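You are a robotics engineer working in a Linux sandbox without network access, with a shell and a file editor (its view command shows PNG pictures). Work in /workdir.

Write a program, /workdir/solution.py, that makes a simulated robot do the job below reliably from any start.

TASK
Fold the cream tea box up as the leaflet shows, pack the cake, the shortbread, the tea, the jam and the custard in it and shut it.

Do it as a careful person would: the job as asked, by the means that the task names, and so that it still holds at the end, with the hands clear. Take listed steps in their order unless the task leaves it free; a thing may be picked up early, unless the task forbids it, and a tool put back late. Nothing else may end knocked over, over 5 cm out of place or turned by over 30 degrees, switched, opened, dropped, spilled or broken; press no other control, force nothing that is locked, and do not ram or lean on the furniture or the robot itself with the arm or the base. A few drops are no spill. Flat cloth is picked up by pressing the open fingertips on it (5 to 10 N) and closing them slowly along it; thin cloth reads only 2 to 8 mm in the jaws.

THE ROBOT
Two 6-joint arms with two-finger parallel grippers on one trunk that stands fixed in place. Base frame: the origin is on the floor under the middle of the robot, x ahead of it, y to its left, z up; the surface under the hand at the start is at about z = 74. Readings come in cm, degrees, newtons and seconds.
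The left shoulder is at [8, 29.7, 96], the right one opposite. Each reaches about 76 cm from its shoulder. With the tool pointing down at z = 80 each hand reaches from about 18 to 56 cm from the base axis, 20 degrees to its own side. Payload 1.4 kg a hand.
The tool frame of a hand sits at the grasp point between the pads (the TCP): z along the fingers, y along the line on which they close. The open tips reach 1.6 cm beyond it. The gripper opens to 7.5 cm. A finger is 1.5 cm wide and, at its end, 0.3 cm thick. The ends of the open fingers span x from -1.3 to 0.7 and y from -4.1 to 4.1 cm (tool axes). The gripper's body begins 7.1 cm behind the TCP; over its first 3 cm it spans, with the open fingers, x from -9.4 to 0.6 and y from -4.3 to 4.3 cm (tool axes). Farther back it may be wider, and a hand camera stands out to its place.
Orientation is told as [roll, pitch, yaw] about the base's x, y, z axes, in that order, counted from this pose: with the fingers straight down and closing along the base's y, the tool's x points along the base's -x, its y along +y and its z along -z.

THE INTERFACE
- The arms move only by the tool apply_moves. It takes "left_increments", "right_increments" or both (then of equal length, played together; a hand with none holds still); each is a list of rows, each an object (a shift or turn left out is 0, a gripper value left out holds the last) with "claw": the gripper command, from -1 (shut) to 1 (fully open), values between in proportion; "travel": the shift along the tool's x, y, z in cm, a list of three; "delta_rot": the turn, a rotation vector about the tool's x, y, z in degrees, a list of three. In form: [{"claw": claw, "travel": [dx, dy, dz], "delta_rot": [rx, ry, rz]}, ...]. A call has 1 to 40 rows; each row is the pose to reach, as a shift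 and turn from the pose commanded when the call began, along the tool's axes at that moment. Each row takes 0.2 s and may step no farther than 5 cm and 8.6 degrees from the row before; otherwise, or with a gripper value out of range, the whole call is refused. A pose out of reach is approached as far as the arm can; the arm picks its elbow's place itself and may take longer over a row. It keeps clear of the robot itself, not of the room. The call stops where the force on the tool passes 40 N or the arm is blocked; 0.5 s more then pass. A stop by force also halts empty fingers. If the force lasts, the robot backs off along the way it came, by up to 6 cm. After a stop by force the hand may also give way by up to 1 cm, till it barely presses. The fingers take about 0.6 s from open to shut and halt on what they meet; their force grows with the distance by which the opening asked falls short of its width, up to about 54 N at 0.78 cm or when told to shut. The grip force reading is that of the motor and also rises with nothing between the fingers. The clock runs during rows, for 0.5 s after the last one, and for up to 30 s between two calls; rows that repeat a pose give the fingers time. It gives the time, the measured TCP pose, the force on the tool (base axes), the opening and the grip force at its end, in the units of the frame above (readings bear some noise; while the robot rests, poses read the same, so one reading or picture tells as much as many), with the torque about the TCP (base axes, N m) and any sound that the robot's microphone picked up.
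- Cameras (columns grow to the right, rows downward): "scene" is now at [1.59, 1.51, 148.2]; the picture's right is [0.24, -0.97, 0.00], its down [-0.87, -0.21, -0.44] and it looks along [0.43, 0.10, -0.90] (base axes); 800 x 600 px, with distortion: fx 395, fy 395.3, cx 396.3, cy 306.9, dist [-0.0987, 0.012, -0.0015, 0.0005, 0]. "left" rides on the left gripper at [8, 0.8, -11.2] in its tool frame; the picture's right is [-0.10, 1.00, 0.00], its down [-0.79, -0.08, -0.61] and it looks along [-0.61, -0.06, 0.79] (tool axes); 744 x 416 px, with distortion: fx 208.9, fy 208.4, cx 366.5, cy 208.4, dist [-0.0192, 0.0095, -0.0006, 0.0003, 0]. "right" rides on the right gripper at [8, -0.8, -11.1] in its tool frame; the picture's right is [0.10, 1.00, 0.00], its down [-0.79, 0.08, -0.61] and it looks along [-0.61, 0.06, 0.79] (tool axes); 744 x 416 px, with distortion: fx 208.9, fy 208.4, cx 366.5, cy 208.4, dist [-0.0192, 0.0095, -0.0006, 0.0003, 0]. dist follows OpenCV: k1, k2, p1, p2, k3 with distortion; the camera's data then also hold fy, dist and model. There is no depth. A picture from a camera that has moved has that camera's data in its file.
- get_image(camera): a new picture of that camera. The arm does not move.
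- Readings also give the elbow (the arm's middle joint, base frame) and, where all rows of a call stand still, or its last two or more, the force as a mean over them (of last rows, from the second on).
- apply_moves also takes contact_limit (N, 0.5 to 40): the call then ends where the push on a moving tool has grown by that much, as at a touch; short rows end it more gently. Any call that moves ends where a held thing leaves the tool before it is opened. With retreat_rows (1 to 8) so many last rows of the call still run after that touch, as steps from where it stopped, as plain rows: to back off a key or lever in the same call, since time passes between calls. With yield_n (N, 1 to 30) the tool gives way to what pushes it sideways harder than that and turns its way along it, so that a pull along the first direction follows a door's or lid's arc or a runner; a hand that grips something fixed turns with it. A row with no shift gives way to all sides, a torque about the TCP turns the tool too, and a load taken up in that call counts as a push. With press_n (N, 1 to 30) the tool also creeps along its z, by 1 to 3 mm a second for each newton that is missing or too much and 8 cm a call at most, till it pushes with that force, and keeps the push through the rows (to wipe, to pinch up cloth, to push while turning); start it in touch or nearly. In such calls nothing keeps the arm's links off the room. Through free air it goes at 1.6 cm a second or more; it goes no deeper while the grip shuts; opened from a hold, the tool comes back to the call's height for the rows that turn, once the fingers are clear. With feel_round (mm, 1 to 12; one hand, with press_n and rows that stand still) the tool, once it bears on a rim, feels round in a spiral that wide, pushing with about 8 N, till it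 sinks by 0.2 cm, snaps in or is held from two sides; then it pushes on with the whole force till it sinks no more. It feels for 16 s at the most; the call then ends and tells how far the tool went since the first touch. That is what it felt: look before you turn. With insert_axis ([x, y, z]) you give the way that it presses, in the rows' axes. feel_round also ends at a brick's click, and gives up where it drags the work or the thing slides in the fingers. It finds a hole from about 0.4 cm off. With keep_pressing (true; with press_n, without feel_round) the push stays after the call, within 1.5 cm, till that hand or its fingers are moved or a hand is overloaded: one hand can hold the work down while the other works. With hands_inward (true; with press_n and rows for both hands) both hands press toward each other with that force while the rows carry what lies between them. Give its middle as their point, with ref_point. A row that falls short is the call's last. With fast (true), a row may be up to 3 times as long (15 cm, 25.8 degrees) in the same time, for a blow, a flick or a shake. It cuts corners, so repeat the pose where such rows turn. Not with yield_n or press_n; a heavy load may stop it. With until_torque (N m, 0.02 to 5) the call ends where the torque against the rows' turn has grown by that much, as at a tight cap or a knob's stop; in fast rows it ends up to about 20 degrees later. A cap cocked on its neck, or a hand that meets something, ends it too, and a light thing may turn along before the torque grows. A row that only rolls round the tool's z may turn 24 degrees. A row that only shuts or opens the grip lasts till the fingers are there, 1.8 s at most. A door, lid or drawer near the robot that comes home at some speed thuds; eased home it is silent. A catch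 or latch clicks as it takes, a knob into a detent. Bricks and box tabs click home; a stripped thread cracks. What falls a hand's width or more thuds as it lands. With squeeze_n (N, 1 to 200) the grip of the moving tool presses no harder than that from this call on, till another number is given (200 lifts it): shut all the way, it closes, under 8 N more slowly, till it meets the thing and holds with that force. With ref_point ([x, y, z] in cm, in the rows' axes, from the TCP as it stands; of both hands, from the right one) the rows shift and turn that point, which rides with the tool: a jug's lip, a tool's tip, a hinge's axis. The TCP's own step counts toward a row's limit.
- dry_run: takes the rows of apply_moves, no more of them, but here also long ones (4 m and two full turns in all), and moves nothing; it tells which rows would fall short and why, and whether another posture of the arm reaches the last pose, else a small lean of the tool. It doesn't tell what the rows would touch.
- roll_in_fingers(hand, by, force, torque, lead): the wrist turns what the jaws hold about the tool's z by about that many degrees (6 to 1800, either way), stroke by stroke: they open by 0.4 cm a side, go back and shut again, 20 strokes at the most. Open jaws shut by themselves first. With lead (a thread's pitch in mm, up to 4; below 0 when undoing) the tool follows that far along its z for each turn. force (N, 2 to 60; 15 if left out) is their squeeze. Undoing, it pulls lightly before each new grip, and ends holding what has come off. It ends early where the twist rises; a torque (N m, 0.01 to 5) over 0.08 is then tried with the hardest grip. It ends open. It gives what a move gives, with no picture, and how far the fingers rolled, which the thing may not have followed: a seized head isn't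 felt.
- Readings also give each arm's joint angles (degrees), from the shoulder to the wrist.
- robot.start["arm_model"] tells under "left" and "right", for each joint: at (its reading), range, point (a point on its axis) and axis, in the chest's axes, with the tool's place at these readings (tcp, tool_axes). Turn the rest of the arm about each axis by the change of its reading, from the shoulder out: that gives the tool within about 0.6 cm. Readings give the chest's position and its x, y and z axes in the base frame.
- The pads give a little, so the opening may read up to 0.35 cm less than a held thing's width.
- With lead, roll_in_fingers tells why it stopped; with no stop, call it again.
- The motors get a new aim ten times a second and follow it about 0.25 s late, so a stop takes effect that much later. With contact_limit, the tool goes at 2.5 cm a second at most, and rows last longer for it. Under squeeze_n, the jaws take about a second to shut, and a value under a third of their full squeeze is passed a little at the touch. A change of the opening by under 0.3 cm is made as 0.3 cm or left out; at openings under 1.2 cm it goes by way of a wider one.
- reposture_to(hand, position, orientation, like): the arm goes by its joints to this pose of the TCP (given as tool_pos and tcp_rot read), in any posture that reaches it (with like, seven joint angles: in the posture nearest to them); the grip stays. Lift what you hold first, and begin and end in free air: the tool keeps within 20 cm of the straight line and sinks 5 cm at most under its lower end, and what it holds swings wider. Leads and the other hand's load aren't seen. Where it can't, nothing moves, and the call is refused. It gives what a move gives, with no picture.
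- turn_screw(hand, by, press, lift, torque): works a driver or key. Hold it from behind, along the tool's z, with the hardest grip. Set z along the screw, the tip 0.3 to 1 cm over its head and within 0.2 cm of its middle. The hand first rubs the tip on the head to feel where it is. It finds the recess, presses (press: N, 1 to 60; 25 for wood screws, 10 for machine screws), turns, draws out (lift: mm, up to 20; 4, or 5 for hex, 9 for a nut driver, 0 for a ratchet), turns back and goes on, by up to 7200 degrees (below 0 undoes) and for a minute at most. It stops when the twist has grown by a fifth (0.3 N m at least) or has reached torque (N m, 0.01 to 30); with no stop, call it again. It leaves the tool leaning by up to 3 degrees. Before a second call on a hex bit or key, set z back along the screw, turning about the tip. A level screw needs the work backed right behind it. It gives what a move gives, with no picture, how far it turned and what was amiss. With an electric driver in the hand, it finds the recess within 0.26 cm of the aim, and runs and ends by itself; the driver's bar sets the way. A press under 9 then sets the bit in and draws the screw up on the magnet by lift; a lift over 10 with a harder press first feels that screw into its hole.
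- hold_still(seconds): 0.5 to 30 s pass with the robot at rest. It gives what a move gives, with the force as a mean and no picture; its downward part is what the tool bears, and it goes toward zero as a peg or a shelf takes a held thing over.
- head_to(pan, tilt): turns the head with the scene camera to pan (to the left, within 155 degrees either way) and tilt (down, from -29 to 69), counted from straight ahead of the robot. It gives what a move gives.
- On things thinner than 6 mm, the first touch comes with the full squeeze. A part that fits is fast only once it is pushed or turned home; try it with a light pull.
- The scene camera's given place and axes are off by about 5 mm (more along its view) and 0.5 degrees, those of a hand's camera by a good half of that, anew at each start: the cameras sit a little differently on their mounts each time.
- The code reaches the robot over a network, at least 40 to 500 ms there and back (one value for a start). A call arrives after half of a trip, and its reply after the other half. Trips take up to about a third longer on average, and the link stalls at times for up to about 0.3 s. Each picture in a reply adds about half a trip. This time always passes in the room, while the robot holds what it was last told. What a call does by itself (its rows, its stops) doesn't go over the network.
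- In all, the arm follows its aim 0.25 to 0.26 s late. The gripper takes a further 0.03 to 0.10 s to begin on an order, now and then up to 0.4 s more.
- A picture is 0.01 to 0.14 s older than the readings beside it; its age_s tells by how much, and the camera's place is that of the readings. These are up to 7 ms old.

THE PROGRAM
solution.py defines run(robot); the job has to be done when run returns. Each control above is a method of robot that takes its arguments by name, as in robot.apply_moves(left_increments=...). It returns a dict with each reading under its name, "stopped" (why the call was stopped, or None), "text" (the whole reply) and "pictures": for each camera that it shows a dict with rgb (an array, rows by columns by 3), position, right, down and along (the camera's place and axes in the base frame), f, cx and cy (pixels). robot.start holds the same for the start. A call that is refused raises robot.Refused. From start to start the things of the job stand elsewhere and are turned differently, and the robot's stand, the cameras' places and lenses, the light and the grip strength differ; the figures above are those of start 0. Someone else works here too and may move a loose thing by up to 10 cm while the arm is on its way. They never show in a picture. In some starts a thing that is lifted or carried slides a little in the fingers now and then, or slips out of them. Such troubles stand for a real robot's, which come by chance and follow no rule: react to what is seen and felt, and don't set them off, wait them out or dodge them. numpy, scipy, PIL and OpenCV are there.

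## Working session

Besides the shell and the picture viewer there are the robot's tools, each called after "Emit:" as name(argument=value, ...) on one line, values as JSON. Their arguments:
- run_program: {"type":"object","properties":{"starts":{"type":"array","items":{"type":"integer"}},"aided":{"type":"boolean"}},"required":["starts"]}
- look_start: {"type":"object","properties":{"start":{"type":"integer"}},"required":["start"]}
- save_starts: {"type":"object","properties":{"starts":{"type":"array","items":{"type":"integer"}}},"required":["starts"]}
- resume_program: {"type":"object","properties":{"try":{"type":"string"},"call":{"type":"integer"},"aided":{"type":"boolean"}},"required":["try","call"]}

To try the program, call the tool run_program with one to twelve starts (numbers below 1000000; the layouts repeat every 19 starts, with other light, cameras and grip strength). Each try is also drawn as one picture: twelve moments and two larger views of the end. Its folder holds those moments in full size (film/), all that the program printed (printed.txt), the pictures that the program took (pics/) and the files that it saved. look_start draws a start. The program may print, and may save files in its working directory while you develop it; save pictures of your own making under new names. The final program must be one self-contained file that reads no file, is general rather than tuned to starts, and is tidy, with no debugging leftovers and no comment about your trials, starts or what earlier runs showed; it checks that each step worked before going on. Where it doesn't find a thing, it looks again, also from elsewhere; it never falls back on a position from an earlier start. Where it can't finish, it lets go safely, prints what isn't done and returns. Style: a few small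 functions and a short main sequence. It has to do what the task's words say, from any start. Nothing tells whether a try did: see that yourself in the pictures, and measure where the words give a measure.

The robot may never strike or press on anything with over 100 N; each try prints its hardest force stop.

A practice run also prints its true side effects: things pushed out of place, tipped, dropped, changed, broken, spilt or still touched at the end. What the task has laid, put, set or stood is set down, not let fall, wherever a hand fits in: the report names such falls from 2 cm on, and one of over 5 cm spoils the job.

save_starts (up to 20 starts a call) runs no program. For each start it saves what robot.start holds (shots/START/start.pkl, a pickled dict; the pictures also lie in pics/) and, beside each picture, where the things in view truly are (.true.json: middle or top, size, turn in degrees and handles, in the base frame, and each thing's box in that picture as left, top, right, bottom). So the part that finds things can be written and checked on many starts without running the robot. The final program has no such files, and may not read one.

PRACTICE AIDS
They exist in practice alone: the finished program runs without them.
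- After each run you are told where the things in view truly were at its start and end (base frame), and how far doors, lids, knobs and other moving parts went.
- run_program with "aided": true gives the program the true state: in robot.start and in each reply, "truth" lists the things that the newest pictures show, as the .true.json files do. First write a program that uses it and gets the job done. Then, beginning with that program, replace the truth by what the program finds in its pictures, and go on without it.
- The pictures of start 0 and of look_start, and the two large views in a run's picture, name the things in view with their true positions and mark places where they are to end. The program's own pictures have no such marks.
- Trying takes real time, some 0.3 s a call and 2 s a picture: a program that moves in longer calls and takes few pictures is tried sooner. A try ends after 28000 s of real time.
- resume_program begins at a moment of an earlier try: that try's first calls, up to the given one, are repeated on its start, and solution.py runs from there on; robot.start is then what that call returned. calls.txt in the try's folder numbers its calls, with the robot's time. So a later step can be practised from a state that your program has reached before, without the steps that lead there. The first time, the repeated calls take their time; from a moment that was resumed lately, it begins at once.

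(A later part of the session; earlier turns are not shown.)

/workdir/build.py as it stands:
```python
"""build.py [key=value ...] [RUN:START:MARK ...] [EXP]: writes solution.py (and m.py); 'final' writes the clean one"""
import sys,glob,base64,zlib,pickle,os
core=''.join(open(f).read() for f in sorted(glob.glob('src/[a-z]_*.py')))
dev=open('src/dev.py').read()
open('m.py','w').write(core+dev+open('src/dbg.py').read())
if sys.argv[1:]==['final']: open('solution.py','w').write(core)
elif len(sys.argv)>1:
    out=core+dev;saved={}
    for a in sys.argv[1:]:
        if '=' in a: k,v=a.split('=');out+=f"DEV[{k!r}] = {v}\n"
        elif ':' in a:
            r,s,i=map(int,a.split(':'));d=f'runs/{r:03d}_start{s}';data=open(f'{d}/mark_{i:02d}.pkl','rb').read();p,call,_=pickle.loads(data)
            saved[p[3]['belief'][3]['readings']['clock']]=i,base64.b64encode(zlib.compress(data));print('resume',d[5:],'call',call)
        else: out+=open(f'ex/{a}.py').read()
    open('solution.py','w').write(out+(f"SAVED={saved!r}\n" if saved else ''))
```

```bash
cd /workdir; cat src/d_prep.py
```

```text
# ---------------------------------------------------------------- looking and getting ready

PARK = {'left': Way(np.array([25, 45, 98]), frame(DOWN, -X_AXIS)),
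        'right': Way(np.array([22, -48, 98]), frame(DOWN, -X_AXIS))}
FINGERS_GIVE = 0.45
CLOSE_IN, FARTHER_OUT = 36.5, 39
FOLDING_Y, PACKING_Y = -11, -1


def park(rig, *hands):
    for hand in hands:
        rig.go(hand, PARK[hand.side]._replace(opening=hand.opening), 18)


def leaning(hand, point, camera=None, opening=0):
    """A waypoint with the fingers as nearly upright as the arm's reach allows, and the camera toward a given side."""
    return hand.leaned(Way(point, frame(DOWN, -hand.outward(point) if camera is None else camera), opening))


def let_go(rig):
    """Opens any pinch and lifts both hands off the work. A hand that is held up tries again after the other."""
    hands = list(rig.hands)
    for hand in itertools.islice(hands, 5):
        try:
            hand.opening = float(hand.reading('opening'))
            way = hand.aimed()._replace(opening=min(hand.opening + 1.5, OPEN))
            rig.move(hand, [way, hand.raised(way, 12)], 1.5, squeeze_n=200)
        except (Stopped, rig.robot.Refused) as why:
            print(f'The {hand.side} hand was held up on its way out: {why}')
            hand.restart()
            hands.append(hand)


def attempt(rig, task, act):
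    """What an action returns. If it is stopped, the hands let go."""
    try:
        return act()
    except Stopped as why:
        print(f'Stopped while trying to {task}: {why}')
        let_go(rig)


def persist(rig, task, act, check, tries=5):
    """Acts until a check finds the task done."""
    for _ in range(tries):
        attempt(rig, task, act)
        if attempt(rig, task, check):
            return
    raise GiveUp(f'could not {task}')


def find_box(rig, names=(), guesses=()):
    """Seeks the box all over the table with the head camera, turning the head if need be."""
    belief = rig.belief
    park(rig, *rig.hands)
    for pan, tilt in ((3, 62), (-15, 62), (3, 50), (20, 62)):
        rig.note(rig.robot.head_to(pan=pan, tilt=tilt))
        camera = rig.picture('scene')
        pose, match = find_blank(camera, belief.x[Belief.ANGLES])
        if match > 0.3:
            belief.relocate(pose)
            if belief.bears_out([camera], names, guesses):
                return
    raise GiveUp('could not find the box')


def look(rig, hand, names=(), guesses=()):
    """Measures the box anew with the head's and a hand's camera. The named creases may have moved far."""
    belief = rig.belief
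    belief.loosen(Belief.POSE, [0.5, 0.5, 0.025])
    belief.loosen(Belief.ANGLES, np.where(np.abs(belief.x[Belief.ANGLES]) > 0.1, 0.025, 0.01) * belief.loose)
    if not belief.bears_out([rig.picture('scene'), rig.picture(hand.side)], names, guesses):
        find_box(rig, names, guesses)


def calibrate(rig, hand, views):
    """Learns an arm's errors from pictures of the flat blank. A view is an offset from the box and a heading."""
    def take(offset, heading):
        point = rig.spot(0, 0) + offset
        rig.go(hand, leaning(hand, point, spin(Z_AXIS, heading) @ -hand.outward(point), OPEN), offset[2])
        cameras.append(rig.picture(hand.side))
        rig.belief.fit(cameras[-1:])

    cameras = []
    for view in views:
        attempt(rig, 'look at the blank', lambda: take(view[:3], view[3]))
    if len(cameras) > 1:
        rig.belief.fit_fingertips(cameras)


def press(rig, hand, way, newtons, height=9):
    """Sets the fingertips on the card and leaves them pressing."""
    rig.reach(hand, way.shifted(1.2 * Z_AXIS), height)
    rig.move(hand, [way] + [way.pressing(newtons * k) for k in (0.25, 0.5, 0.75, 1)], 1, 2)


def rolled(rig, point, roll):
    """A waypoint for shut fingers, with the hand rolled about the box's X by so many degrees."""
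    x = rig.belief.box()[1][:, 0]
    return Way(point, spin(x, roll) @ frame(DOWN, -x))


def hold(rig, hand, x, y, roll, newtons=20):
    """Pins the card to the table, unless the hand is doing that there already."""
    point = rig.spot(x, y, CARD)
    if not hand.torque.any() or np.linalg.norm((hand.where() - point)[:2]) > 1:
        other, side = (rig.right, -1) if hand is rig.left else (rig.left, 1)
        if side * (other.where() - point) @ rig.belief.box()[1][:, 1] < 19:
            rig.go(other, leaning(other, rig.spot(0, y + 24 * side, 12), -X_AXIS, other.opening), 12)
        press(rig, hand, rolled(rig, point, roll), newtons)


def feel(rig, hand, x, y):
    """Learns how high the fingertips truly are by touching the flat blank."""
    def touch():
        press(rig, hand, leaning(hand, rig.spot(x, y, CARD)), 10, 5)
        miss = rig.belief.fit_touch(hand.side, TABLE + CARD - 0.12)
        rig.rise(hand, 5)
        return miss < 0.4

    for _ in range(4):
        if attempt(rig, 'feel the blank', touch):
            break


def drag_box(rig, goal):
    """Slides the card under both hands' fingertips to a place, and squares it up on the way."""
    def tips():
        return np.array([complex(*hand.where()[:2]) for hand in rig.hands])

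    centre, yaw, goal = complex(*rig.belief.x[:2]), rig.belief.x[2], complex(*goal)
    grips = (tips() - centre) * np.exp(-1j * yaw)
    for _ in range(9):
        now, plans = centre + grips * np.exp(1j * yaw), {}
        distance = np.abs(goal + grips - now).max()
        if distance < 0.5:
            break
        share = min(1, 5 / distance)
        steps = centre + share * (goal - centre) + grips * np.exp(1j * yaw * (1 - share)) - now
        headings = steps / np.maximum(np.abs(steps), 0.5)
        for hand, step, heading, roll in zip(rig.hands, steps, headings, (-20, 20)):
            loaded = hand.aimed()._replace(force=np.array([5 * heading.real, 5 * heading.imag, -11]))
            way = rolled(rig, loaded.point + [step.real, step.imag, 0], roll)._replace(force=loaded.force)
            plans[hand] = hand.rows([loaded]) + hand.rows([way], abs(step) / 5.5 + 0.001)
        rig.play(plans)
        reached = tips() - FINGERS_GIVE * headings
        yaw = np.angle(np.diff(reached) / np.diff(grips))[0]
        centre = (reached - grips * np.exp(1j * yaw)).mean()
        rig.belief.x[Belief.POSE] = centre.real, centre.imag, yaw
    rig.play({hand: hand.rows([hand.aimed()._replace(point=hand.where()).pressing(11)]) for hand in rig.hands})


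def slide_box(rig, goal, lead):
    """Brings the box to a place, square to the robot, with the left hand at Y = lead."""
    def there():
        return (np.abs(rig.belief.x[Belief.POSE] - [*goal, 0]) < [0.9, 1.5, 0.06]).all()

    def act():
        for hand, y, roll in zip(rig.hands, (lead, lead - 21), (-20, 20)):
            hold(rig, hand, np.clip(35 - rig.spot(0, y)[0], -5, 5), y, roll, 11)
        rig.belief.loosen(Belief.POSE, [0.7, 0.7, 0.04])
        if np.linalg.norm(rig.belief.x[:2] - goal) < 4:
            drag_box(rig, np.add(goal, [0, -4]))  # card that only turns slips under the fingers
        drag_box(rig, goal)
        for hand in rig.hands:
            rig.rise(hand, 9)

    def check():
        park(rig, rig.left)
        look(rig, rig.right)
        return there()

    if not there():
        persist(rig, 'slide the box into place', act, check, 8)


# ---------------------------------------------------------------- moving treats

GRASP_HEIGHT, FINGER_ROOM = 0.45, 0.35
CLEAR_OF_BOX, CLEAR_OF_CHEST, UPRIGHT_REACH = 18.5, 26.5, 46
CHEST_RIM, CHEST_MARGIN = (13.6, 83.9 - TABLE), 2.5
INSIDE_WALLS = (9.35, 7.4)


def locate(rig, treat, camera=None):
    """Finds a treat with the head camera, else with the left hand's from above several places. False if it can't."""
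    def from_above(place):
        rig.go(hand, leaning(hand, np.r_[place, TABLE + 18], None, OPEN), 18)
        return find_treat(rig.picture(hand.side), treat)

    hand = rig.left
    if camera is None:
        park(rig, hand)
    pose = find_treat(camera or rig.picture('scene'), treat)
    for place in ((30, 28), (44, 28), (44, 12), (30, 12), (36, -2), (45, -1)):
        if pose is None:
            pose = attempt(rig, f'look for the {treat.name}', lambda: from_above(place))
    if pose is not None:
        rig.treats[treat] = pose
    return pose is not None


def seek(rig, treat, camera=None):
    if not locate(rig, treat, camera):
        raise GiveUp(f'could not find the {treat.name}')


def inset(rig, points):
    """How far points lie inside the box's walls, seen from above."""
    origin, axes = rig.belief.box()
    return (INSIDE_WALLS - np.abs((points[..., :2] - origin[:2]) @ axes[:2, :2])).min(-1)


def is_boxed(rig, treat):
    return rig.belief.angle('front') > 45 and inset(rig, rig.treats[treat]) > 0


def foot(rig, treat):
    """The middle of a treat's underside."""
    return np.r_[rig.treats[treat][:2], TABLE + CARD * (inset(rig, rig.treats[treat]) > 0)]


@functools.cache
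def hand_points(opening):
    return np.vstack([part + k * (np.roll(part, shift, 0) - part)
                      for part in hand_shape(opening) for shift in (1, 2, 4) for k in (0, 0.33, 0.67)])


def hand_at(way):
    """Points all over the hand at a waypoint, with their heights counted from the table."""
    return hand_points(way.opening) @ way.axes.T + way.tcp() - TABLE * Z_AXIS


def chest_room(way):
    """How far the hand, coming down to a waypoint, stays from the robot's chest."""
    return np.hypot(*np.maximum(hand_at(way)[:, ::2] - CHEST_RIM, 0).T).min() - CHEST_MARGIN


def nearest_treat(rig, way, but):
    """How near the hand at a waypoint comes to any treat but one, and to which."""
    def distance(treat):
        pose = rig.treats[treat]
        local = np.abs((points - [*pose[:2], 0]) @ turn(Z_AXIS * pose[2]))
        return np.linalg.norm(np.maximum(local - np.multiply(treat.size, [0.5, 0.5, 1]), 0), axis=1).min()

    points = hand_at(way)
    return min((distance(treat), treat) for treat in rig.treats if treat != but)


def crowding(rig, way, treat):
    """How much room the hand lacks, coming down to a treat: to the chest, the table, the box and the other treats."""
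    points, apart = hand_at(way), nearest_treat(rig, way, treat)[0]
    room = [chest_room(way), points[hand_points(way.opening)[:, 2] < 0, 2].min() - 0.5, apart]
    if rig.belief.angle('front') > 45:
        insets = inset(rig, points[points[:, 2] < 6])
        room.append(insets.min() if is_boxed(rig, treat) else -1 - insets.max())
    return max(0, 1.5 - min(room)) + 2 * (apart < FINGER_ROOM)


def straddles(rig, hand, treat, any_way):
    """Waypoints at which the fingers are on both sides of a treat, each with a measure of its awkwardness."""
    point = foot(rig, treat) + GRASP_HEIGHT * Z_AXIS
    out = hand.outward(point)
    step, rolls = (15, [0]) if treat.is_round() else (90 if any_way else 180, range(-21, 22, 3))
    for heading in range(0, 360, step):
        along, across = (turn(Z_AXIS * rig.treats[treat][2]) @ spin(Z_AXIS, heading)).T[:2]
        width = treat.size[heading % 180 == 0]
        if along @ out > -0.35 and width < 6.8:
            for pitch, roll in np.radians(list(itertools.product(range(-24, 53, 3), rolls))):
                axes = frame(DOWN + np.tan(pitch) * along + np.tan(roll) * across, -along)
                lean = abs(pitch) + 2.2 * abs(roll)
                for opening in {OPEN, min(OPEN, width + 1.3)}:
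                    tightness = 0.45 / (opening - width)
                    yield lean + tightness - 0.1 * along @ out, Way(point + 0.75 * lean * Z_AXIS, axes, opening)


def grasp(rig, hand, treat, any_way=False):
    """The least awkward and least crowded waypoint for closing on a treat, or None if all are out of reach."""
    best = np.inf, None
    for cost, way in sorted(straddles(rig, hand, treat, any_way), key=lambda choice: choice[0]):
        if cost < best[0]:
            cost += crowding(rig, way, treat)
            if cost < best[0] and hand.solve(way.shifted(1.5 * hand.outward(way.point))) is not None:
                best = cost, way
    return best[1]


def nudge(rig, hand, treat):
    """Pushes a far treat's end, so that it turns lengthwise to the arm."""
    pose = rig.treats[treat]
    middle = np.r_[pose[:2], TABLE + 0.9]
    out = hand.outward(middle)
    along, across = (axis * np.sign(axis @ out) for axis in turn(Z_AXIS * pose[2]).T[:2])
    end = middle + along * (treat.size[0] / 2 - 1.2) - across * treat.size[1] / 2
    way = leaning(hand, end + 2.5 * across, np.cross(Z_AXIS, out))
    rig.reach(hand, way.shifted(3 * Z_AXIS - 4.5 * across))
    rig.trace(hand, [way.shifted(-k * across) for k in (4.5, 3, 1.5, 0, 2)], 1)


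def close_look(rig, hand, treat, any_way):
    """Looks at a treat and its neighbours from just above it. Returns the waypoint for closing on it."""
    way = grasp(rig, hand, treat, any_way)
    if way:
        rig.reach(hand, way._replace(opening=OPEN).shifted((6 if is_boxed(rig, treat) else 3.8) * Z_AXIS), 8)
        camera, expected = rig.picture(hand.side), rig.treats[treat]
        seen = {other: find_treat(camera, other, pose) for other, pose in rig.treats.items()
                if np.linalg.norm((pose - expected)[:2]) < 8}
        if seen[treat] is None and not is_boxed(rig, treat):
            raise Stopped(f'the {treat.name} is not where it was seen')
        rig.treats.update((other, pose) for other, pose in seen.items() if pose is not None)
        way = grasp(rig, hand, treat, any_way)
    if not way:
        nudge(rig, hand, treat)
        raise Stopped(f'the {treat.name} had to be turned first')
    return way


def pick(rig, hand, treat, any_way):
    """Closes on a treat, after moving a neighbour that is in the way. Returns that waypoint, for the treat's foot."""
    way = close_look(rig, hand, treat, any_way)
    apart, neighbour = nearest_treat(rig, way, treat)
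    if apart < FINGER_ROOM and not any_way and not is_boxed(rig, neighbour):
        set_aside(rig, neighbour, any_way=True)
        way = close_look(rig, hand, treat, any_way)
    rig.reach(hand, way.shifted((5.5 if is_boxed(rig, treat) else 3.5) * Z_AXIS), 0)
    rig.trace(hand, [way.shifted(k * Z_AXIS) for k in (1.5, 0)], 1)
    if (hand.where() - way.point)[2] > 0.6:
        raise Stopped(f'a finger is held up beside the {treat.name}')
    hand.opening = 0
    rig.move(hand, [way._replace(opening=0)], rest=8, squeeze_n=3.5)
    along, miss = unit(way.axes[:, 0] * [1, 1, 0]), foot(rig, treat) - hand.where()
    return Way(foot(rig, treat), way.axes, 0, TIP + way.axes.T @ (along * (along @ miss) + Z_AXIS * miss[2]))


def put(rig, hand, way, height, gate=None):
    """Carries what the fingers hold at a height, straight on from a gate if one is given, and sets it down."""
    def held():
        if hand.reading('opening') < 1.2:
            raise Lost('the fingers are empty')

    def above(point, z):
        return way._replace(point=np.r_[point[:2], z])

    held()
    rig.move(hand, [hand.raised(hand.aimed(way.on), height)])
    held()
    rig.reach(hand, above(way.point if gate is None else gate, TABLE + height), height)
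    if gate is not None:
        held()
        rig.move(hand, [above(way.point, TABLE + height)])
    for over in (3.2, 1.8, 0.7, -0.1):
        held()
        rig.trace(hand, [way.shifted(over * Z_AXIS)])
    held()
    hand.opening = float(hand.reading('opening'))
    way = way._replace(opening=hand.opening + 0.9)
    rig.move(hand, [way], rest=3)
    rig.move(hand, [way.shifted(3 * Z_AXIS), hand.raised(way, height + 1)], 1.5, squeeze_n=200)


def move_treat(rig, treat, route, height, any_way=False):
    """Takes a treat to the waypoint and by the gate that `route` gives for its grasp. If stopped, takes it back."""
    start = pick(rig, rig.left, treat, any_way)
    goal, gate = route(start)
    try:
        put(rig, rig.left, goal, height, gate)
    except Stopped as why:
        if not isinstance(why, Lost):
            put(rig, rig.left, start, height + 1)
        raise
    swing = rotvec_of(goal.axes @ start.axes.T)[2]
    rig.treats[treat] = np.r_[goal.point[:2], rig.treats[treat][2] + swing]
    return True


def turned_to(way, point, camera):
    """A waypoint moved to a point and swung round, so that the camera is toward a given side."""
    return way._replace(point=point, axes=frame(DOWN, camera) @ frame(DOWN, way.axes[:, 0]).T @ way.axes)


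def table_room(camera):
    """For each cell of a 1 cm grid, how far it lies inside the table's edge."""
    wood = table_map(camera, likeness(camera, *WOOD_COLOUR), 1, 0) > 0.5
    wood = cv2.morphologyEx(wood.astype(np.uint8), cv2.MORPH_OPEN, np.ones((3, 3)))
    table = max(cv2.findContours(wood, cv2.RETR_EXTERNAL, cv2.CHAIN_APPROX_SIMPLE)[0], key=cv2.contourArea)
    return cv2.distanceTransform(cv2.fillConvexPoly(0 * wood, cv2.convexHull(table), 1), cv2.DIST_L2, 5)


def is_handy(rig, places, margin=0):
    """Whether treats at these places are clear of the work on the box, and in reach of the upright left hand."""
    reach = np.linalg.norm(places - rig.left.chain.points[0, :2], axis=-1)
    return (places - margin > (CLEAR_OF_CHEST, CLEAR_OF_BOX)).all(-1) & (reach < UPRIGHT_REACH - margin)


def set_aside(rig, treat, any_way=False):
    """Moves a treat to a handy place on the table, well apart from the others. A leaning hand needs a far one."""
    def route(way):
        hand, places = rig.left, table_grid(1, 0)
        places = places[(rig.table > 4.5) & is_handy(rig, places[..., :2], 1.5)]
        others = np.array([pose[:2] for other, pose in rig.treats.items() if other != treat])
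        apart = np.linalg.norm(places[:, None, :2] - others, axis=2).min(1)
        merit = 20 * np.minimum(apart, 9) + places[:, 0] * np.sign(way.axes[2, 2] + 0.95) - np.abs(places[:, 1] - 30)
        for place in places[np.argsort(-merit)]:
            goal = turned_to(way, place, -hand.outward(place))
            if chest_room(goal) > 1.5 and all(hand.solve(goal.shifted(k * Z_AXIS)) is not None for k in (0, 5)):
                return goal, None
        return way, None

    move_treat(rig, treat, route, 3.8, any_way)


def clear_the_way(rig, treats=TREATS):
    """Finds treats, and sets aside those that are in the way of the work or too far off to be packed."""
    def is_fine(treat):
        return is_handy(rig, rig.treats[treat][:2]) or is_boxed(rig, treat)

    park(rig, rig.left)
    camera, shoulder = rig.picture('scene'), rig.left.chain.points[0, :2]
    rig.table = table_room(camera)
    for treat in treats:
        seek(rig, treat, camera)
    for treat in sorted(treats, key=lambda treat: np.linalg.norm(rig.treats[treat][:2] - shoulder)):
        if not is_fine(treat):
            persist(rig, f'set the {treat.name} aside', lambda: set_aside(rig, treat),
                    lambda: seek(rig, treat) or is_fine(treat), 6)


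def get_ready(rig):
    """Finds the blank, learns the arms' errors, makes room and slides the blank to where both hands reach it."""
    find_box(rig)
    calibrate(rig, rig.right, [(0, -6, 12, 0), (0, -10, 6, 60), (0, -12, 6, -60), (0, 0, 5, 0)])
    park(rig, rig.right)
    calibrate(rig, rig.left, [(0, 18, 12, 0), (-2, 16, 6, 60), (0, 14, 6, -50)])
    clear_the_way(rig)
    slide_box(rig, (CLOSE_IN, FOLDING_Y), 11)
    calibrate(rig, rig.right, [(6, -4, 4, 0), (-3, 4, 4, 70), (2, -14, 5, 70), (-3, -22, 5, -70)])
    for x, y in ((0, -20), (0, -3)):
        feel(rig, rig.right, x, y)
    park(rig, rig.right)
    calibrate(rig, rig.left, [(5, 12, 5, -70), (-4, 8, 5, 70), (-4, 4, 4, 0)])
    feel(rig, rig.left, 0, 11)
    look(rig, rig.left)
```

```bash
cd /workdir; cat src/e_fold.py
```

```text
# ---------------------------------------------------------------- folding

class Bend(NamedTuple):
    """How far, how hard and how long a crease is bent, and the least angle at which it must stay."""
    end: float
    newtons: float
    seconds: float
    need: float


SIDE, WING, FLAP = Bend(150, 17, 30, 86), Bend(163, 4, 15, 90), Bend(110, 4, 0, 40)
EARS = {'front': Bend(158, 1, 4, 76), 'back': Bend(165, 1, 10, 86)}


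def inspect(rig, hand, y, names, guesses, camera=-X_AXIS):
    """Draws a hand back to where it hides nothing, and measures creases. Returns the sum of their angles."""
    rig.go(hand, leaning(hand, rig.spot(1, y, 12), camera, hand.opening), 10)
    look(rig, hand, names, guesses)
    return sum(map(rig.belief.angle, names))


class Crease:
    """A level crease of a panel, with waypoints in the plane across it: out from the crease, and up."""

    def __init__(self, rig, name, along=0):
        _, point, out, outline = BLANK.PANELS[name]
        axes, lengthwise = rig.belief.box()[1], np.abs([out[1], out[0], 0])
        self.length = ((np.array(outline) - point) @ out).max() - 0.3 * (name == 'inner')
        self.origin = rig.spot(*point, CARD / 2) + along * axes @ lengthwise
        self.out, self.camera = axes @ [*out, 0], -axes @ lengthwise
        self.outer = np.sign(frame(DOWN, self.camera)[:, 1] @ self.out)

    def way(self, place, gap, finger, roll=0, force=(0, 0)):
        """Puts a fingertip (1 the outer, -1 the inner) at a place, with the hand rolled inward by so many radians."""
        axes = frame(self.out * np.sin(roll) + DOWN * np.cos(roll), self.camera)
        return Way(self.origin + place[0] * self.out + place[1] * Z_AXIS, axes, gap,
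                   np.array([0, self.outer * finger * gap / 2, 1.6]), force[0] * self.out + force[1] * Z_AXIS)

    def span(self, inner, outer, force=(0, 0)):
        """Puts both fingertips at their places."""
        gap = np.subtract(outer, inner)
        return self.way(inner, np.hypot(*gap), -1, np.arctan2(gap[1], gap[0]), force)


def polar(radius, degrees):
    return radius * np.array([np.cos(np.radians(degrees)), np.sin(np.radians(degrees))])


def pry(rig, hand, crease, start, end=54):
    """Bends a flat panel up: one finger presses behind the crease, the other catches the edge, and the hand rolls."""
    edge = polar(crease.length, start)
    back, bite = min(2.2, 6.85 - edge[0]), min(0.9, edge[1] + 0.2)

    def stance(degrees, opening=0):
        span = polar(crease.length, degrees) + [back - 0.2, 0]
        gap, roll = np.sqrt(span @ span - bite ** 2), np.arctan2(span[1], span[0]) - np.arcsin(bite / np.hypot(*span))
        return crease.way((0.2 - back, CARD / 2), max(gap, opening), -1, roll, (0, -20))._replace(opening=opening)

    astride, pinch = crease.way((OPEN / 4 - back, CARD / 2), OPEN, -0.5, -0.03), stance(start)
    press(rig, hand, astride, 20, 7)
    rig.move(hand, [pinch._replace(opening=2 * abs(pinch.on[1]) - 0.35)], 1, 2, squeeze_n=200)
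    hand.opening = 0
    rig.move(hand, [stance(degrees) for degrees in np.linspace(start + 2, end, 10)], 1.5, squeeze_n=12)
    hand.opening = float(hand.reading('opening'))
    rig.move(hand, [stance(end, OPEN), astride.pressing(20)], 1.5, squeeze_n=200)
    rig.rise(hand, 8)


def crease_over(rig, hand, crease, start, bend):
    """Pushes a raised panel over with the outer finger, first by its edge, then by its face, and holds it there."""
    edge, radius, end = polar(crease.length, start), crease.length - 1.4, bend.end
    low = np.clip(edge[1] - 1.8, 0.2, radius)

    def face(degrees, off=0.2, push=4):
        return crease.way(polar(radius, degrees) + polar(off, degrees - 90), 3, 1, force=polar(push, degrees + 90))

    rig.reach(hand, crease.way(edge + [1.2, 1], OPEN, 1), 7)
    rig.trace(hand, [crease.way((edge[0] + 1.2, low), OPEN, 1)])
    ways = [crease.way((edge[0], low), OPEN, 1, force=(push, 0)) for push in (0, -4)]
    for degrees in np.arange(start + 8, 75, 8):
        out, up = polar(crease.length, degrees)
        ways.append(crease.way((out, min(low + up - edge[1], radius)), 5, 1, force=(-4, 2)))
    rig.move(hand, ways, 0.7)
    push = 3
    for degrees in np.r_[np.arange(90, end - 5, 11), end]:
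        for _ in range(3 if 105 < degrees < 140 else 1):
            way = face(degrees, push=push)
            rig.trace(hand, [way])
            if degrees < 105 or np.linalg.norm(hand.where(way.on) - way.point) < 0.6:
                break
            push = min(push + 1.2, 8)
    rig.move(hand, [face(end, push=bend.newtons)], 1)
    rig.wait(bend.seconds)
    rig.move(hand, [face(degrees, 0.4, 0) for degrees in np.linspace(end, 92, 5)]
             + [crease.way((1.5, up), 3, 1) for up in (radius + 1, 8)])


def fold_panel(rig, name, along, holder, bend):
    """Creases a flat panel with the right hand till it stays up at an angle, while the left one holds the card."""
    ends, enough = itertools.count(bend.end, 6), itertools.count(16, -1.5)

    def act():
        hold(rig, rig.left, *holder)
        crease, angle = Crease(rig, name, along), max(rig.belief.angle(name), 0)
        if angle < max(next(enough), 9):
            pry(rig, rig.right, crease, angle)
        else:
            crease_over(rig, rig.right, crease, max(angle, 15), bend._replace(end=min(next(ends), 174)))

    def check():
        aside, camera = {SIDE: (-15, -Y_AXIS), WING: (-32, -Y_AXIS), FLAP: (-34, -X_AXIS)}[bend]
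        ears = [child for child in BLANK.NAMES if BLANK.PANELS[child][0] == name]
        shapes = [(angle, *[ear] * len(ears)) for angle in range(0, 115, 4)
                  for ear in ((0, -15, -30, -45) if ears and angle > 75 else (0,))]
        inspect(rig, rig.right, aside, [name] + ears, shapes, camera)
        return rig.belief.angle(name) > bend.need

    persist(rig, f'fold the {name}', act, check, 8)


def swing_ear(rig, hand, s, t, bend):
    """Swings an ear in, pinches it against its side and sets that upright again. s and t are the signs of its X and Y."""
    box = rig.belief.box()[1]
    axes = frame(DOWN * np.cos(0.58) - t * box[:, 1] * np.sin(0.58), t * box[:, 1])
    outer = np.sign(axes[:, 1] @ box[:, 0]) * s

    def way(inward, ahead, gap, finger, z=1.6, force=(0, 0)):
        """Puts a finger's leading edge so far inward of the ear's crease, and ahead of it along the unfolded ear."""
        return Way(rig.spot(s * (9.65 - inward), t * (7.82 + ahead), z), axes, gap,
                   np.array([-0.6, outer * finger * gap / 2, 1.6]), box @ [-s * force[0], t * force[1], 0])

    def arc(degrees, radius, finger):
        ahead, inward = polar(radius, degrees) + polar(1, degrees - 90) * [0.5, 0.15]
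        gap = 4 if finger > 0 else inward + np.interp(degrees, (120, 135), (3.3, 0.25))
        return way(inward, ahead, gap, finger, force=polar(bend.newtons, -degrees))

    rig.reach(hand, way(-5, 2.8, 7, 1, 6.5), 8)
    rig.trace(hand, [way(-5, 2.8, 7, 1), way(-3, 3.6, 5.5, 1)], 1)
    rig.trace(hand, [arc(degrees, 4.7, 1) for degrees in (0, 15, 30, 45, 60, 75, 90, 100, 110)], 3)
    rig.move(hand, [arc(75, 4.7, 1), arc(50, 4.9, 1), way(3, 6, 4, 1), way(1.8, 6, 5.1, -1)])
    for group in ((40, 70, 90), (105, 120), np.linspace(135, bend.end, 3)):
        rig.trace(hand, [arc(degrees, np.interp(degrees, (70, 135), (2.8, 4.2)), -1) for degrees in group], 3)
    rig.wait(bend.seconds)
    rig.move(hand, [arc(degrees, 4.2, -1).pressing(0) for degrees in (145, 130, 110, 90, 65)] + [way(3.8, 3.5, 7, -1, 8)])
    if t > 0:
        rig.move(hand, [way(-2.6, -4, 0, 1, 8)])
        rig.trace(hand, [way(inward, -4, 0, 1, 4.1, (1, 0)) for inward in (-2.6, -1.4, -0.4)], 1)
        rig.move(hand, [way(-2, -4, 0, 1, z) for z in (4.1, 8)])


def fold_ears(rig, hand, helper, holder, end):
    """Folds in the two ears at the front or the back end."""
    t, bend = 1 if end == 'front' else -1, EARS[end]
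    for s, side in ((1, 'left'), (-1, 'right')):
        name = f'{side} {end} ear'

        def act():
            hold(rig, helper, *holder)
            swing_ear(rig, hand, s, t, bend)

        persist(rig, f'fold the {name}', act, lambda: inspect(rig, hand, 16 * t, [name], range(-50, 115, 5)) > bend.need)


def scoop_front(rig, hand):
    """Scoops the front up with the outer finger and bends it over the ears."""
    crease = Crease(rig, 'front')
    rig.reach(hand, crease.way((12.3, 2), OPEN, 1, -0.7), 8)
    rig.trace(hand, [crease.way(place, OPEN, 1, -0.7) for place in ((12.3, 0.25), (11.9, -0.4))], 1)
    rig.move(hand, [crease.way((9.2, -0.4), OPEN, 1, -0.7)], 1)
    rig.move(hand, [crease.way(polar(9, degrees), OPEN - degrees / 29, 1, degrees / 290 - 0.7)
                    for degrees in (10, 20, 30, 45, 60, 75, 85)], 1.5)
    arc = [crease.way(polar(4.1, degrees) + [0.8, 5.4], 4.5, 1, -0.4) for degrees in (115, 135, 155, 175)]
    rig.trace(hand, arc)
    rig.wait(3)
    rig.move(hand, arc[::-1] + [crease.way(place, 4.5, 1, -0.4) for place in ((4, 9), (6, 12))])


def inner_point(front, curl, off=0.2):
    """In the front crease's plane: where to push the inner wall, which is curled over by so many degrees."""
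    return (polar(5.31, front) + polar(0.67, front + min(0.7 * curl, 85))
            + polar(np.interp(curl, (50, 90), (3.3, 3.9)), front + curl) + polar(off, front + curl - 90))


def roll_front(rig, hand):
    """Rolls the inner wall over the ears with the inner finger, while the outer one backs the front wall."""
    crease = Crease(rig, 'front')
    start, rest = rig.belief.angle('front'), rig.belief.angle('top') + rig.belief.angle('inner')

    def level(front, curl, off=0.2, push=0):
        place = inner_point(front, curl, off)
        gap = min(6, np.interp(curl, (110, 145), (1.4, 0.4)) - place[0]) if curl > 100 else 6
        return crease.way(place, gap, -1, force=(0, -push))

    def cupped(curl):
        place = inner_point(87, curl)
        return crease.span(place, (0.45, min(3.8, place[1])), (0, -2))

    curls = np.arange(155, max(rest + 13, 47), -14)[::-1]
    if rest < 75:
        rig.reach(hand, level(start, rest, 2.5).shifted(Z_AXIS), 12)
        rig.trace(hand, [level(*angles) for angles in np.linspace((start, rest), (max(start, 76), max(rest + 8, 42)), 3)], 1)
        ways = [level(np.interp(curl, (60, 130), (78, 87)), curl, push=2) for curl in curls]
    else:
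        behind = [crease.way(polar(4, front) + [0.3, 0], OPEN, 1, -0.75) for front in np.linspace(start, 87, 3)]
        rig.reach(hand, behind[0].shifted(3.5 * crease.out), 12)
        rig.trace(hand, behind)
        ways = [cupped(curl) for curl in np.r_[min(rest, 125), curls[:-1], 155]]
    for way in ways:
        rig.trace(hand, [way], squeeze_n=10)
        if (hand.where(way.on) - way.point)[2] > 1.6:
            raise Stopped('the inner wall is caught on the ears')


def lock_tabs(rig, hand):
    """Pinches the walls together, so that the tabs are over their slots, and wipes the inner wall down."""
    crease, clicks, hand.opening = Crease(rig, 'front'), rig.clicks, 0
    for height, squeeze in ((1.7, 8), (1.7, 18), (1.8, 30), (2, 38), (2.2, 46), (2.4, 54)):
        if hand.reading('opening') > 0.95:
            rig.move(hand, [crease.way((-0.35, height), 0, 0)], 1, 10, squeeze_n=squeeze)
    if not 0.7 < hand.reading('opening') < 1.3:
        raise Stopped('the two walls are not together between the fingers')
    for newtons in (10, 16, 22):
        if rig.clicks == clicks:
            rig.move(hand, [crease.way((-0.35, 0.3), 0, 0, force=(0, -newtons))], 1, 3, squeeze_n=15)


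def release_front(rig, hand, helper):
    """Eases off, opens the fingers inside the box and lifts them out, while the other hand holds the box down."""
    crease, hand.trim = Crease(rig, 'front'), np.zeros(6)
    rig.move(hand, [hand.aimed()._replace(point=hand.where())], rest=2)
    rig.move(helper, [helper.aimed().pressing(20)])
    hand.opening = float(hand.reading('opening'))
    low, gap = hand.where()[2] - TABLE, max(hand.opening, 1.5)
    stages = ((0.4, low, gap), (0.9, low + 0.5, 7), (0.9, max(low + 2, 8), 7))
    rig.move(hand, [crease.way((out, up), gap, 1) for out, up, gap in stages], 1.5, squeeze_n=200)


def seat_tabs(rig, hand):
    """Presses the front wall's top down, so that the tabs go right home."""
    way = leaning(hand, rig.spot(0, 7.6, 5.6), rig.belief.box()[1][:, 1], 1.5)
    rig.reach(hand, way.shifted(1.2 * Z_AXIS))
    for newtons in (3, 12, 20, 26):
        rig.move(hand, [way.pressing(newtons)], 1, 3)
    rig.rise(hand, 10)


FRONT = ['front', 'top', 'inner']
FRONT_SHAPES = [(0, top, 0) for top in range(0, 30, 5)] + [(90, 90, 90), (90, 79, 101)] + [
    (front, 0.6 * curl, 0.4 * curl) for front in range(20, 91, 10) for curl in range(20, 150, 15)]


def lift_front_edge(rig, holder):
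    """Pries the front's free edge off the table, so that a finger will get under it."""
    def act():
        hold(rig, rig.right, *holder)
        pry(rig, rig.left, Crease(rig, 'inner', -2.3), max(rig.belief.angle('top'), next(lifts)), 62)

    lifts = itertools.count(0, 4)
    for _ in range(3):
        attempt(rig, 'lift the front edge', act)
        if attempt(rig, 'look at it', lambda: inspect(rig, rig.left, 22, ['top'], range(0, 40, 2)) > 4):
            break


def fold_front(rig, holder):
    """Raises the front wall and rolls it over the ears till its tabs click."""
    belief, hand, scoops, rig.clicks = rig.belief, rig.left, itertools.count(), 0

    def slope():
        return sum(map(belief.angle, FRONT))

    def stands():
        return inspect(rig, hand, 16, FRONT, FRONT_SHAPES) > 220 and belief.angle('front') > 84

    def act():
        if slope() < 20 and next(scoops):
            lift_front_edge(rig, holder)
        hold(rig, rig.right, *holder)
        if slope() < 55:
            return scoop_front(rig, hand)
        try:
            roll_front(rig, hand)
            lock_tabs(rig, hand)
        except Stopped as why:
            print(f'Stopped while rolling the front wall over: {why}')
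        release_front(rig, hand, rig.right)

    def check():
        if stands():
            seat_tabs(rig, hand)
            return stands() and rig.clicks

    persist(rig, 'lock the front wall', act, check, 10)
    belief.lock(FRONT + ['left side', 'right side', 'left front ear', 'right front ear'])


def fold_tray(rig):
    """The leaflet's steps 2 to 5: sides up, ears in, front wall up and rolled over."""
    at_front, at_back = (-2.5, 11, -20), (-2.5, -6.8, 30)
    lift_front_edge(rig, at_back)
    for name, x in (('left side', CLOSE_IN), ('right side', FARTHER_OUT)):
        slide_box(rig, (x, FOLDING_Y), 11)
        fold_panel(rig, name, -4.5, at_front, SIDE)
    fold_ears(rig, rig.right, rig.left, at_front, 'back')
    clear_the_way(rig)
    fold_ears(rig, rig.left, rig.right, at_back, 'front')
    fold_front(rig, at_back)


LID = ['back', 'lid']
LIFTED_SHAPES = [(back, lid) for back in range(0, 40, 3) for lid in range(0, 40 - back, 6)]


def lid_point(back, lid, reach, off=0):
    """In the back crease's plane: the point so far along the lid, and so far off its outer face."""
    return polar(5.31, back) + polar(reach, back + lid) + polar(off + CARD / 2, back + lid - 90)


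def lift_lid(rig, hand):
    """Takes the flap and creases the back wall with it, so that the lid stays clear of the table."""
    hold(rig, rig.left, -2.5, 0, -20)
    crease = Crease(rig, 'back')

    def way(back, gap, depth=2.6):
        slope = min(back - 36, 35)
        return crease.way(lid_point(back, 0, 15.3, -CARD / 2) + polar(depth, slope + 90), gap, 0, np.radians(slope))

    start = max(rig.belief.angle('back'), 0)
    rig.reach(hand, way(start, 4, 6), 8)
    rig.trace(hand, [way(start, 4)])
    rig.move(hand, [way(start, 0)], rest=4, squeeze_n=8)
    rig.move(hand, [way(back, 0) for back in np.linspace(start, 64, 9)])
    rig.move(hand, [way(back, 0) for back in (55, 45, 35, 25, 18)] + [way(18, 3), way(18, 3, 7)], squeeze_n=200)


def crease_lid(rig):
    """Creases the flap, the wings and the back wall while the lid can still be pressed on the table."""
    clear_the_way(rig)
    slide_box(rig, (FARTHER_OUT, PACKING_Y), 1)
    fold_panel(rig, 'flap', -2, (-2.5, -4.5, -25), FLAP)
    for name, x in (('right wing', FARTHER_OUT), ('left wing', CLOSE_IN)):
        slide_box(rig, (x, PACKING_Y), 1)
        fold_panel(rig, name, -24.3, (-2.1, -9.3, -22, 28), WING)
    persist(rig, 'raise the back wall', lambda: lift_lid(rig, rig.right),
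            lambda: inspect(rig, rig.right, -36, LID, LIFTED_SHAPES) > 13)
```

```bash
cd /workdir; cat src/f_pack.py src/g_main.py src/dev.py; cat s.py; ls runs | tail -12
```

```text
# ---------------------------------------------------------------- packing and shutting

OVER_THE_WALL = 6.5


def pack_treat(rig, treat):
    """Sets a treat down on its berth, and again if it slipped or is seen off it. At the last, in the box will do."""
    def route(way):
        gate = None if is_boxed(rig, treat) else rig.spot(treat.berth[0], 12.5)
        return turned_to(way, rig.spot(*treat.berth, CARD), -rig.belief.box()[1][:, 0]), gate

    for tries in range(7):
        clear_the_way(rig, TREATS[TREATS.index(treat):])
        set_down = attempt(rig, f'pack the {treat.name}', lambda: move_treat(rig, treat, route, OVER_THE_WALL))
        if locate(rig, treat) or set_down:
            off = np.linalg.norm((rig.treats[treat] - rig.spot(*treat.berth))[:2])
            if set_down and off < 1.3 or tries > 2 and is_boxed(rig, treat):
                return
        inspect(rig, rig.left, 4, [], [])
    raise GiveUp(f'could not pack the {treat.name}')


def pack(rig):
    park(rig, rig.right)
    inspect(rig, rig.left, 4, [], [])
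    for treat in TREATS:
        pack_treat(rig, treat)
    inspect(rig, rig.left, 4, [], [])


def swing_lid(rig, hand, helper):
    """Scoops the lid up and over till its wings catch behind the ears. The other hand keeps the box from sliding."""
    front, back = Crease(rig, 'front'), Crease(rig, 'back')

    def way(wall, lid, off=0.3):
        roll = np.interp(wall + lid, (40, 100, 160), (-0.9, -0.7, -0.65))
        return back.way(lid_point(wall, lid, np.interp(wall + lid, (40, 100), (12, 7.5)), off), 0, 0, roll)

    rig.go(helper, front.way((2.5, 3.5), 0, 0, -0.7), 9)
    rig.settle(helper, front.way((0.6, 3.5), 0, 0, -0.7))
    rig.go(hand, back.way((23.5, 1.2), 0, 0, -0.9), 16)
    rig.move(hand, [back.way((18.5, 1.2), 0, 0, -0.9), way(15, 0, 3), way(30, 3, 2.5), way(45, 5, 1.2),
                    way(60, 8), way(75, 11), way(88, 15)])
    rig.trace(hand, [way(89, 30), way(89, 45)])
    rig.trace(hand, [way(89, 56), way(89, 64), way(89, 68, 0.1)], 1)


def tuck_flap(rig, hand, helper):
    """Cups the lid's corner, bends the flap in behind the front wall and presses the lid home."""
    front, back = Crease(rig, 'front'), Crease(rig, 'back')

    def cup(lid, flap, off=0, newtons=0):
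        corner = lid_point(89, lid, 15.3, -CARD / 2) * [-1, 1] - [16.3, 0]
        top = corner + polar(-2, 91 - lid) + polar(CARD / 2 + off, 181 - lid)
        face = corner + polar(2.7, 91 - lid - flap) + polar(CARD / 2 + off, 181 - lid - flap)
        return front.span(top, face, (-newtons, 0))

    rig.move(hand, [front.way((5, 4), 0, 0, -0.7), front.way((6, 12), 2, 0, -0.5), cup(64, 55, 2)])
    rig.settle(hand, cup(68, 55, 1.5))
    rig.trace(hand, [cup(69, 55)], 1, 1)
    rig.move(helper, [helper.aimed().shifted(1.5 * Z_AXIS), back.way((2.5, 7), 0, 0, -0.5), back.way((1.5, 4), 0, 0, -0.5)])
    rig.settle(helper, back.way((1.5, 4), 0, 0, -0.5))
    rig.trace(helper, [back.way((-0.3, 4.2), 0, 0, -0.5, (-2, 0))], 1, 1)
    rig.trace(hand, [cup(*angles, newtons=2) for angles in
                     ((68, 75), (68, 95), (68, 108), (68, 118), (75, 116), (81, 112))], 1, 1)
    rig.trace(hand, [front.span(top, face, (0, -2)) for top, face in
                     (((-3.8, 7.0), (-1.4, 5.5)), ((-3.9, 6.2), (-0.7, 5.5)), ((-3.9, 5.7), (1.0, 5.5)),
                      ((-3.5, 5.3), (1.4, 4.6)))], 1, 1)
    rig.rise(hand, 12)
    rig.move(helper, [back.way((3, 8), 0, 0, -0.5)])


LID_SHAPES = [(back, lid) for back in range(20, 91, 10) for lid in range(0, 91, 10)] + [(88, 75), (88, 86)]


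def shut(rig):
    """The leaflet's steps 6 to 8: back wall up, wings and flap in, lid shut."""
    def slope():
        return sum(map(rig.belief.angle, LID))

    def act():
        if slope() < 168:
            swing_lid(rig, rig.right, rig.left)
            tuck_flap(rig, rig.left, rig.right)
        else:
            press(rig, rig.left, leaning(rig.left, rig.spot(0, 5.8, 5.6), -X_AXIS), 8, 12)

    def check():
        park(rig, rig.right)
        rig.belief.expect('flap', 88, 5)
        inspect(rig, rig.left, 17, LID, LID_SHAPES)
        return slope() > 177.5

    persist(rig, 'shut the lid', act, check)


# ---------------------------------------------------------------- the job

def run(robot):
    rig = Rig(robot)
    steps = [get_ready, fold_tray, crease_lid, pack, shut]
    try:
        while steps:
            steps[0](rig)
            steps.pop(0)
        park(rig, *rig.hands)
        print('The box is folded, packed and shut.')
    except (GiveUp, Stopped, robot.Refused) as why:
        let_go(rig)
        print(f'Gave up: {why}. Not done:', ', '.join(step.__name__.replace('_', ' ') for step in steps))


# ---- development helpers
import pickle, base64, zlib, time, sys
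np.set_printoptions(suppress=True, precision=1, linewidth=250)
TRUTH, CALLS, LAST, DEV = {}, [0], {}, dict(depth=0, index=0, cheat=False, stop=999, first=0, quiet=False, t0=time.time())
def log(*a, show=False):
    text = re.sub(r'\[ ', '[', re.sub(r' +', ' ', ' '.join(map(str, a)))).replace(' ]', ']')
    if not DEV['quiet']: open('moves.log', 'a').write(text + '\n')
    if show: open('steps.log', 'a').write(text + '\n')
_print, DEV_LINE = print, sys._getframe().f_lineno - 12
def print(*a, **k):
    _print(*a, **k)
    if 'live' in DEV: log('>>', *a, show=True)
class Spy:
    def __init__(s, robot, calls=0):
        s.r, s.start = robot, robot.start; CALLS[0] = calls; s.eat(robot.start)
    def eat(s, r):
        for t in r.get('truth', []) or []: TRUTH[t['name'].replace('cream tea box ', '')] = {**t, 'call': CALLS[0]}
    def __getattr__(s, name):
        f = getattr(s.r, name)
        if not callable(f) or name == 'Refused': return f
        def g(**kw):
            r = f(**kw); CALLS[0] += 1; s.eat(r)
            if name not in ('get_image', 'dry_run'):
                ex = [l for l in r['text'].split('\n') if l and not l.startswith(('left_', 'right_', 'chest', 'head', 'clock', 'left joints allow', 'right joints allow', 'stops so far'))]
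                if ex: log('   !!', CALLS[0], where(), *[e.replace('; the commanded pose is now the measured one', '').replace(', approached as far as the arm can', '').replace(' (the readings are from after the stop)', '') for e in ex], show=True)
            return r
        return g
def where():
    f = sys._getframe()
    while f and (f.f_code.co_filename != where.__code__.co_filename or f.f_lineno >= DEV_LINE or f.f_code.co_name in ('play', 'move', 'trace', 'settle', 'reach', 'go', 'rise', 'wait', 'note', 'press', '<lambda>', 'resync')): f = f.f_back
    return f'{f.f_code.co_name}+{f.f_lineno - f.f_code.co_firstlineno}' if f else '?'
TN = {'front': 'front wall', 'top': 'wall top', 'inner': 'inner wall', 'back': 'back wall', 'flap': 'lid flap', 'left wing': 'left lid wing', 'right wing': 'right lid wing'}
def tget(name): return TRUTH.get(TN.get(name, name)) or TRUTH.get(name)
def tang(name): return None if tget(name) is None else tget(name)['now']
def tpose():
    b = TRUTH['cream tea box']; return np.array([*b['centre'][:2], np.radians(b['yaw'] % 360 - 180)])
ab = lambda k: ''.join(w[0] for w in k.split()).upper() if ' ' in k else k
def changes():
    if 'cream tea box' not in TRUTH: return []
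    box = TRUTH['cream tea box']; out = []
    if np.abs((tpose() - LAST.get('pose', 0)) * [1, 1, 10]).max() > .15: out += [str(tpose() * [1, 1, 57.3])]; LAST['pose'] = tpose()
    if box['tilt'] or box['centre'][2] > 74.35: out += [f"TILT {box['tilt']} z {box['centre'][2]}"]
    for n in BLANK.NAMES[1:]:
        if tang(n) is not None and abs(tang(n) - LAST.get(n, 0)) > (.4 if n in FRONT and (tang('inner') or 0) > 80 else 1.5): out += [f'{ab(n)}:{tang(n):.0f}']; LAST[n] = tang(n)
    for t in TREATS:
        if t.name in TRUTH:
            c = np.array(TRUTH[t.name]['centre'])
            if np.abs(c - LAST.get(t.name, 0)).max() > .3: out += [t.name[:3], c, f"tilt{TRUTH[t.name]['tilt']}" if TRUTH[t.name]['tilt'] else '']; LAST[t.name] = c
    return out
def compare(rig, names=()):
    b = rig.belief
    if 'cream tea box' not in TRUTH: return [b.x[:3] * [1, 1, 57.3]] + [f'{ab(n)}:{b.angle(n):.0f}' for n in names]
    stale = lambda n: '?' if tget(n)['call'] < CALLS[0] - 1 else ''
    return [tpose() * [1, 1, 57.3], 'err', (b.x[:3] - tpose()) * [1, 1, 57.3]] + [f'{ab(n)}:{tang(n):.0f}{stale(n)}/{b.angle(n):.0f}' for n in BLANK.NAMES[1:] if tang(n) is not None and (n in names or abs(tang(n) - b.angle(n)) > 7)]
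def tips(rig, hand, tag=''):
    o, B = rig.belief.box(); w = float(hand.reading('opening')); a = hand.aimed()
    log(CALLS[0], tag, hand.side[0], 'aim', (a.point - o) @ B, 'tips', *[(hand.where([0, k * w / 2, 1.6]) - o) @ B for k in ((1, -1) if w > .5 else (0,))], 'F', (hand.reading('wrist_force') @ B).round(), 'w', w, hand.reading('gripper_force'), '|', *changes())
def frozen(rig):
    rig.belief.readings = {k: v for k, v in rig.belief.readings.items() if k not in ('pictures', 'text', 'truth')}
    robot, rig.robot = rig.robot, None
    def plain(o):
        if isinstance(o, (Rig, Hand, Belief, Chain)): return ('obj', type(o).__name__, id(o), {k: plain(v) for k, v in o.__dict__.items()})
        if isinstance(o, Treat): return ('treat', o.name)
        if isinstance(o, dict): return {plain(k): plain(v) for k, v in o.items()}
        if isinstance(o, tuple) and hasattr(o, '_fields'): return ('nt', type(o).__name__, [plain(v) for v in o])
        if isinstance(o, tuple): return tuple(map(plain, o))
        return o
    d = pickle.dumps((plain(rig), CALLS[0], TRUTH)); rig.robot = robot; return d
def thaw(data):
    seen = {}
    def rich(o):
        tag = o[0] if isinstance(o, tuple) and o and isinstance(o[0], str) else ''
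        if tag == 'obj':
            if o[2] not in seen:
                seen[o[2]] = x = object.__new__(globals()[o[1]]); x.__dict__.update({k: rich(v) for k, v in o[3].items()})
            return seen[o[2]]
        if tag == 'treat': return next(t for t in TREATS if t.name == o[1])
        if tag == 'nt': return globals()[o[1]](*[rich(v) for v in o[2]])
        if isinstance(o, dict): return {rich(k): rich(v) for k, v in o.items()}
        if isinstance(o, tuple): return tuple(map(rich, o))
        return o
    p, calls, truth = pickle.loads(data); return rich(p), calls, truth
def begin(robot):
    DEV.update(live=1, depth=0, index=0, first=0)
    if 'SAVED' not in globals() or robot.start['clock'] < .1: return _Rig(Spy(robot))
    DEV['first'], data = SAVED[min(SAVED, key=lambda c: abs(c - robot.start['clock']))]
    rig, calls, truth = thaw(zlib.decompress(base64.b64decode(data))); TRUTH.update(truth); rig.robot = Spy(robot, calls)
    return rig
_Rig, _picture, _move, _look, _run = Rig, Rig.picture, Rig.move, look, run
def picture(rig, name):
    pic = rig.listen(rig.robot.get_image(camera=name))['pictures'][name]
    open(f'shot_{CALLS[0]:04d}_{name}.pkl', 'wb').write(pickle.dumps((name, {**pic, 'rgb': cv2.imencode('.png', pic['rgb'])[1]}, frozen(rig))))
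    return rig.belief.view(name, pic)
def move(rig, hand, *a, **k):
    try: _move(rig, hand, *a, **k)
    finally: tips(rig, hand, where())
Rig.picture, Rig.move = picture, move
def load_shot(f):
    name, pic, fr = pickle.load(open(f, 'rb')); pic['rgb'] = cv2.imdecode(pic['rgb'], 1); rig, calls, truth = thaw(fr)
    TRUTH.clear(); TRUTH.update(truth); CALLS[0] = calls; return rig, name, pic
def look(rig, hand, names=(), guesses=()):
    before = frozen(rig); first = CALLS[0]; _look(rig, hand, names, guesses); b = rig.belief
    pickle.dump((first, CALLS[0], hand.side, names, list(guesses), before), open(f'look_{CALLS[0]:04d}.pkl', 'wb'))
    log('  look', CALLS[0], f'{b.share:.2f}', *compare(rig, names), show=True)
    if DEV['cheat']:
        for n in BLANK.NAMES[1:]:
            if tang(n) is not None and tget(n)['call'] >= CALLS[0] - 1 and abs(tang(n) - b.angle(n)) > 5: b.expect(n, tang(n), 2)
class Enough(Exception): pass
def stage(f):
    def g(rig, *a, **k):
        if DEV['depth'] == 0:
            DEV['index'] += 1; i = DEV['index']
            if i < DEV['first']: return None
            open(f'mark_{i:02d}.pkl', 'wb').write(frozen(rig))
            if i >= DEV['stop']: raise Enough
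        if DEV['depth'] == 0 and f.__name__ not in ('park', 'calibrate', 'feel', 'look', 'inspect') or f.__name__ == 'persist':
            log(f"#{DEV['index']}", a[0] if a and isinstance(a[0], str) else 'pack ' + a[0].name if f.__name__ == 'pack_treat' else f.__name__, f"c{CALLS[0]} t{rig.belief.readings['clock']:.0f}", show=True)
        DEV['depth'] += 1
        try: return f(rig, *a, **k)
        finally: DEV['depth'] -= 1
    return g
for _n in ('find_box', 'calibrate', 'park', 'clear_the_way', 'slide_box', 'feel', 'look', 'persist', 'lift_front_edge', 'pack_treat', 'inspect'): globals()[_n] = stage(globals()[_n])
def run(robot):
    global Rig
    rig = begin(robot)
    class Given(_Rig):
        def __new__(cls, robot):
            global Rig
            Rig = _Rig; return rig
    Rig = Given
    try: _run(robot)
    except Enough: pass
    log('end', CALLS[0], f"t{rig.belief.readings['clock']:.0f} real {time.time() - DEV['t0']:.0f} cpu {time.process_time():.0f}", *compare(rig), show=True)
"""s.py RUN [START ...]: brief per-start account; with starts the steps log from a mark on"""
import sys,glob,re,os
run=int(sys.argv[1])
for d in sorted(glob.glob(f'runs/{run:03d}_start*'),key=lambda d:int(d.split('start')[1])):
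    if not os.path.exists(d+'/steps.log'): print(d,'no log'); continue
    L=open(d+'/steps.log').read().split('\n'); out=[]; cur=None
    for l in L:
        if l.startswith('#'):
            m=re.match(r'#(\d+) (.*) c(\d+) t',l); cur=[m[1],m[2],m[3],[]]; out.append(cur)
        elif l.startswith(' look') and cur: cur[3].append(l)
        elif (l.startswith('>>') or l.startswith(' !!')) and cur: cur[3].append(l)
    print('==',d[5:],[l for l in L if l.startswith('end')][:1] and [l for l in L if l.startswith('end')][0][:40])
    for i,name,c,ls in out:
        looks=[l for l in ls if l.startswith(' look')]; other=[l for l in ls if not l.startswith(' look') and 'click' not in l and 'left the tool' not in l]
        usual=2 if re.search('side|wing|flap|front wall',name) else 1
        bad=[l for l in looks if any(abs(int(a)-int(b))>12 and n not in('top','inner') for n,a,b in re.findall(r'(\w+):(-?\d+)/(-?\d+)',l))]
        if len(looks)>usual or other or bad:
            print(f' #{i} {name} c{c}:',' | '.join(' '.join(re.findall(r'\w+:-?\d+\??/-?\d+',l)[:3]) or re.search(r'\[.*?\]',l)[0] for l in looks))
            for l in dict.fromkeys(other): print('    ',l[:150])
075_start23
075_start26
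075_start6
075_start8
076_start12
076_start13
076_start14
076_start15
076_start16
076_start19
076_start20
076_start23
```

```bash
cd /workdir; python3 build.py cheat=0
```

```text
(no output)
```

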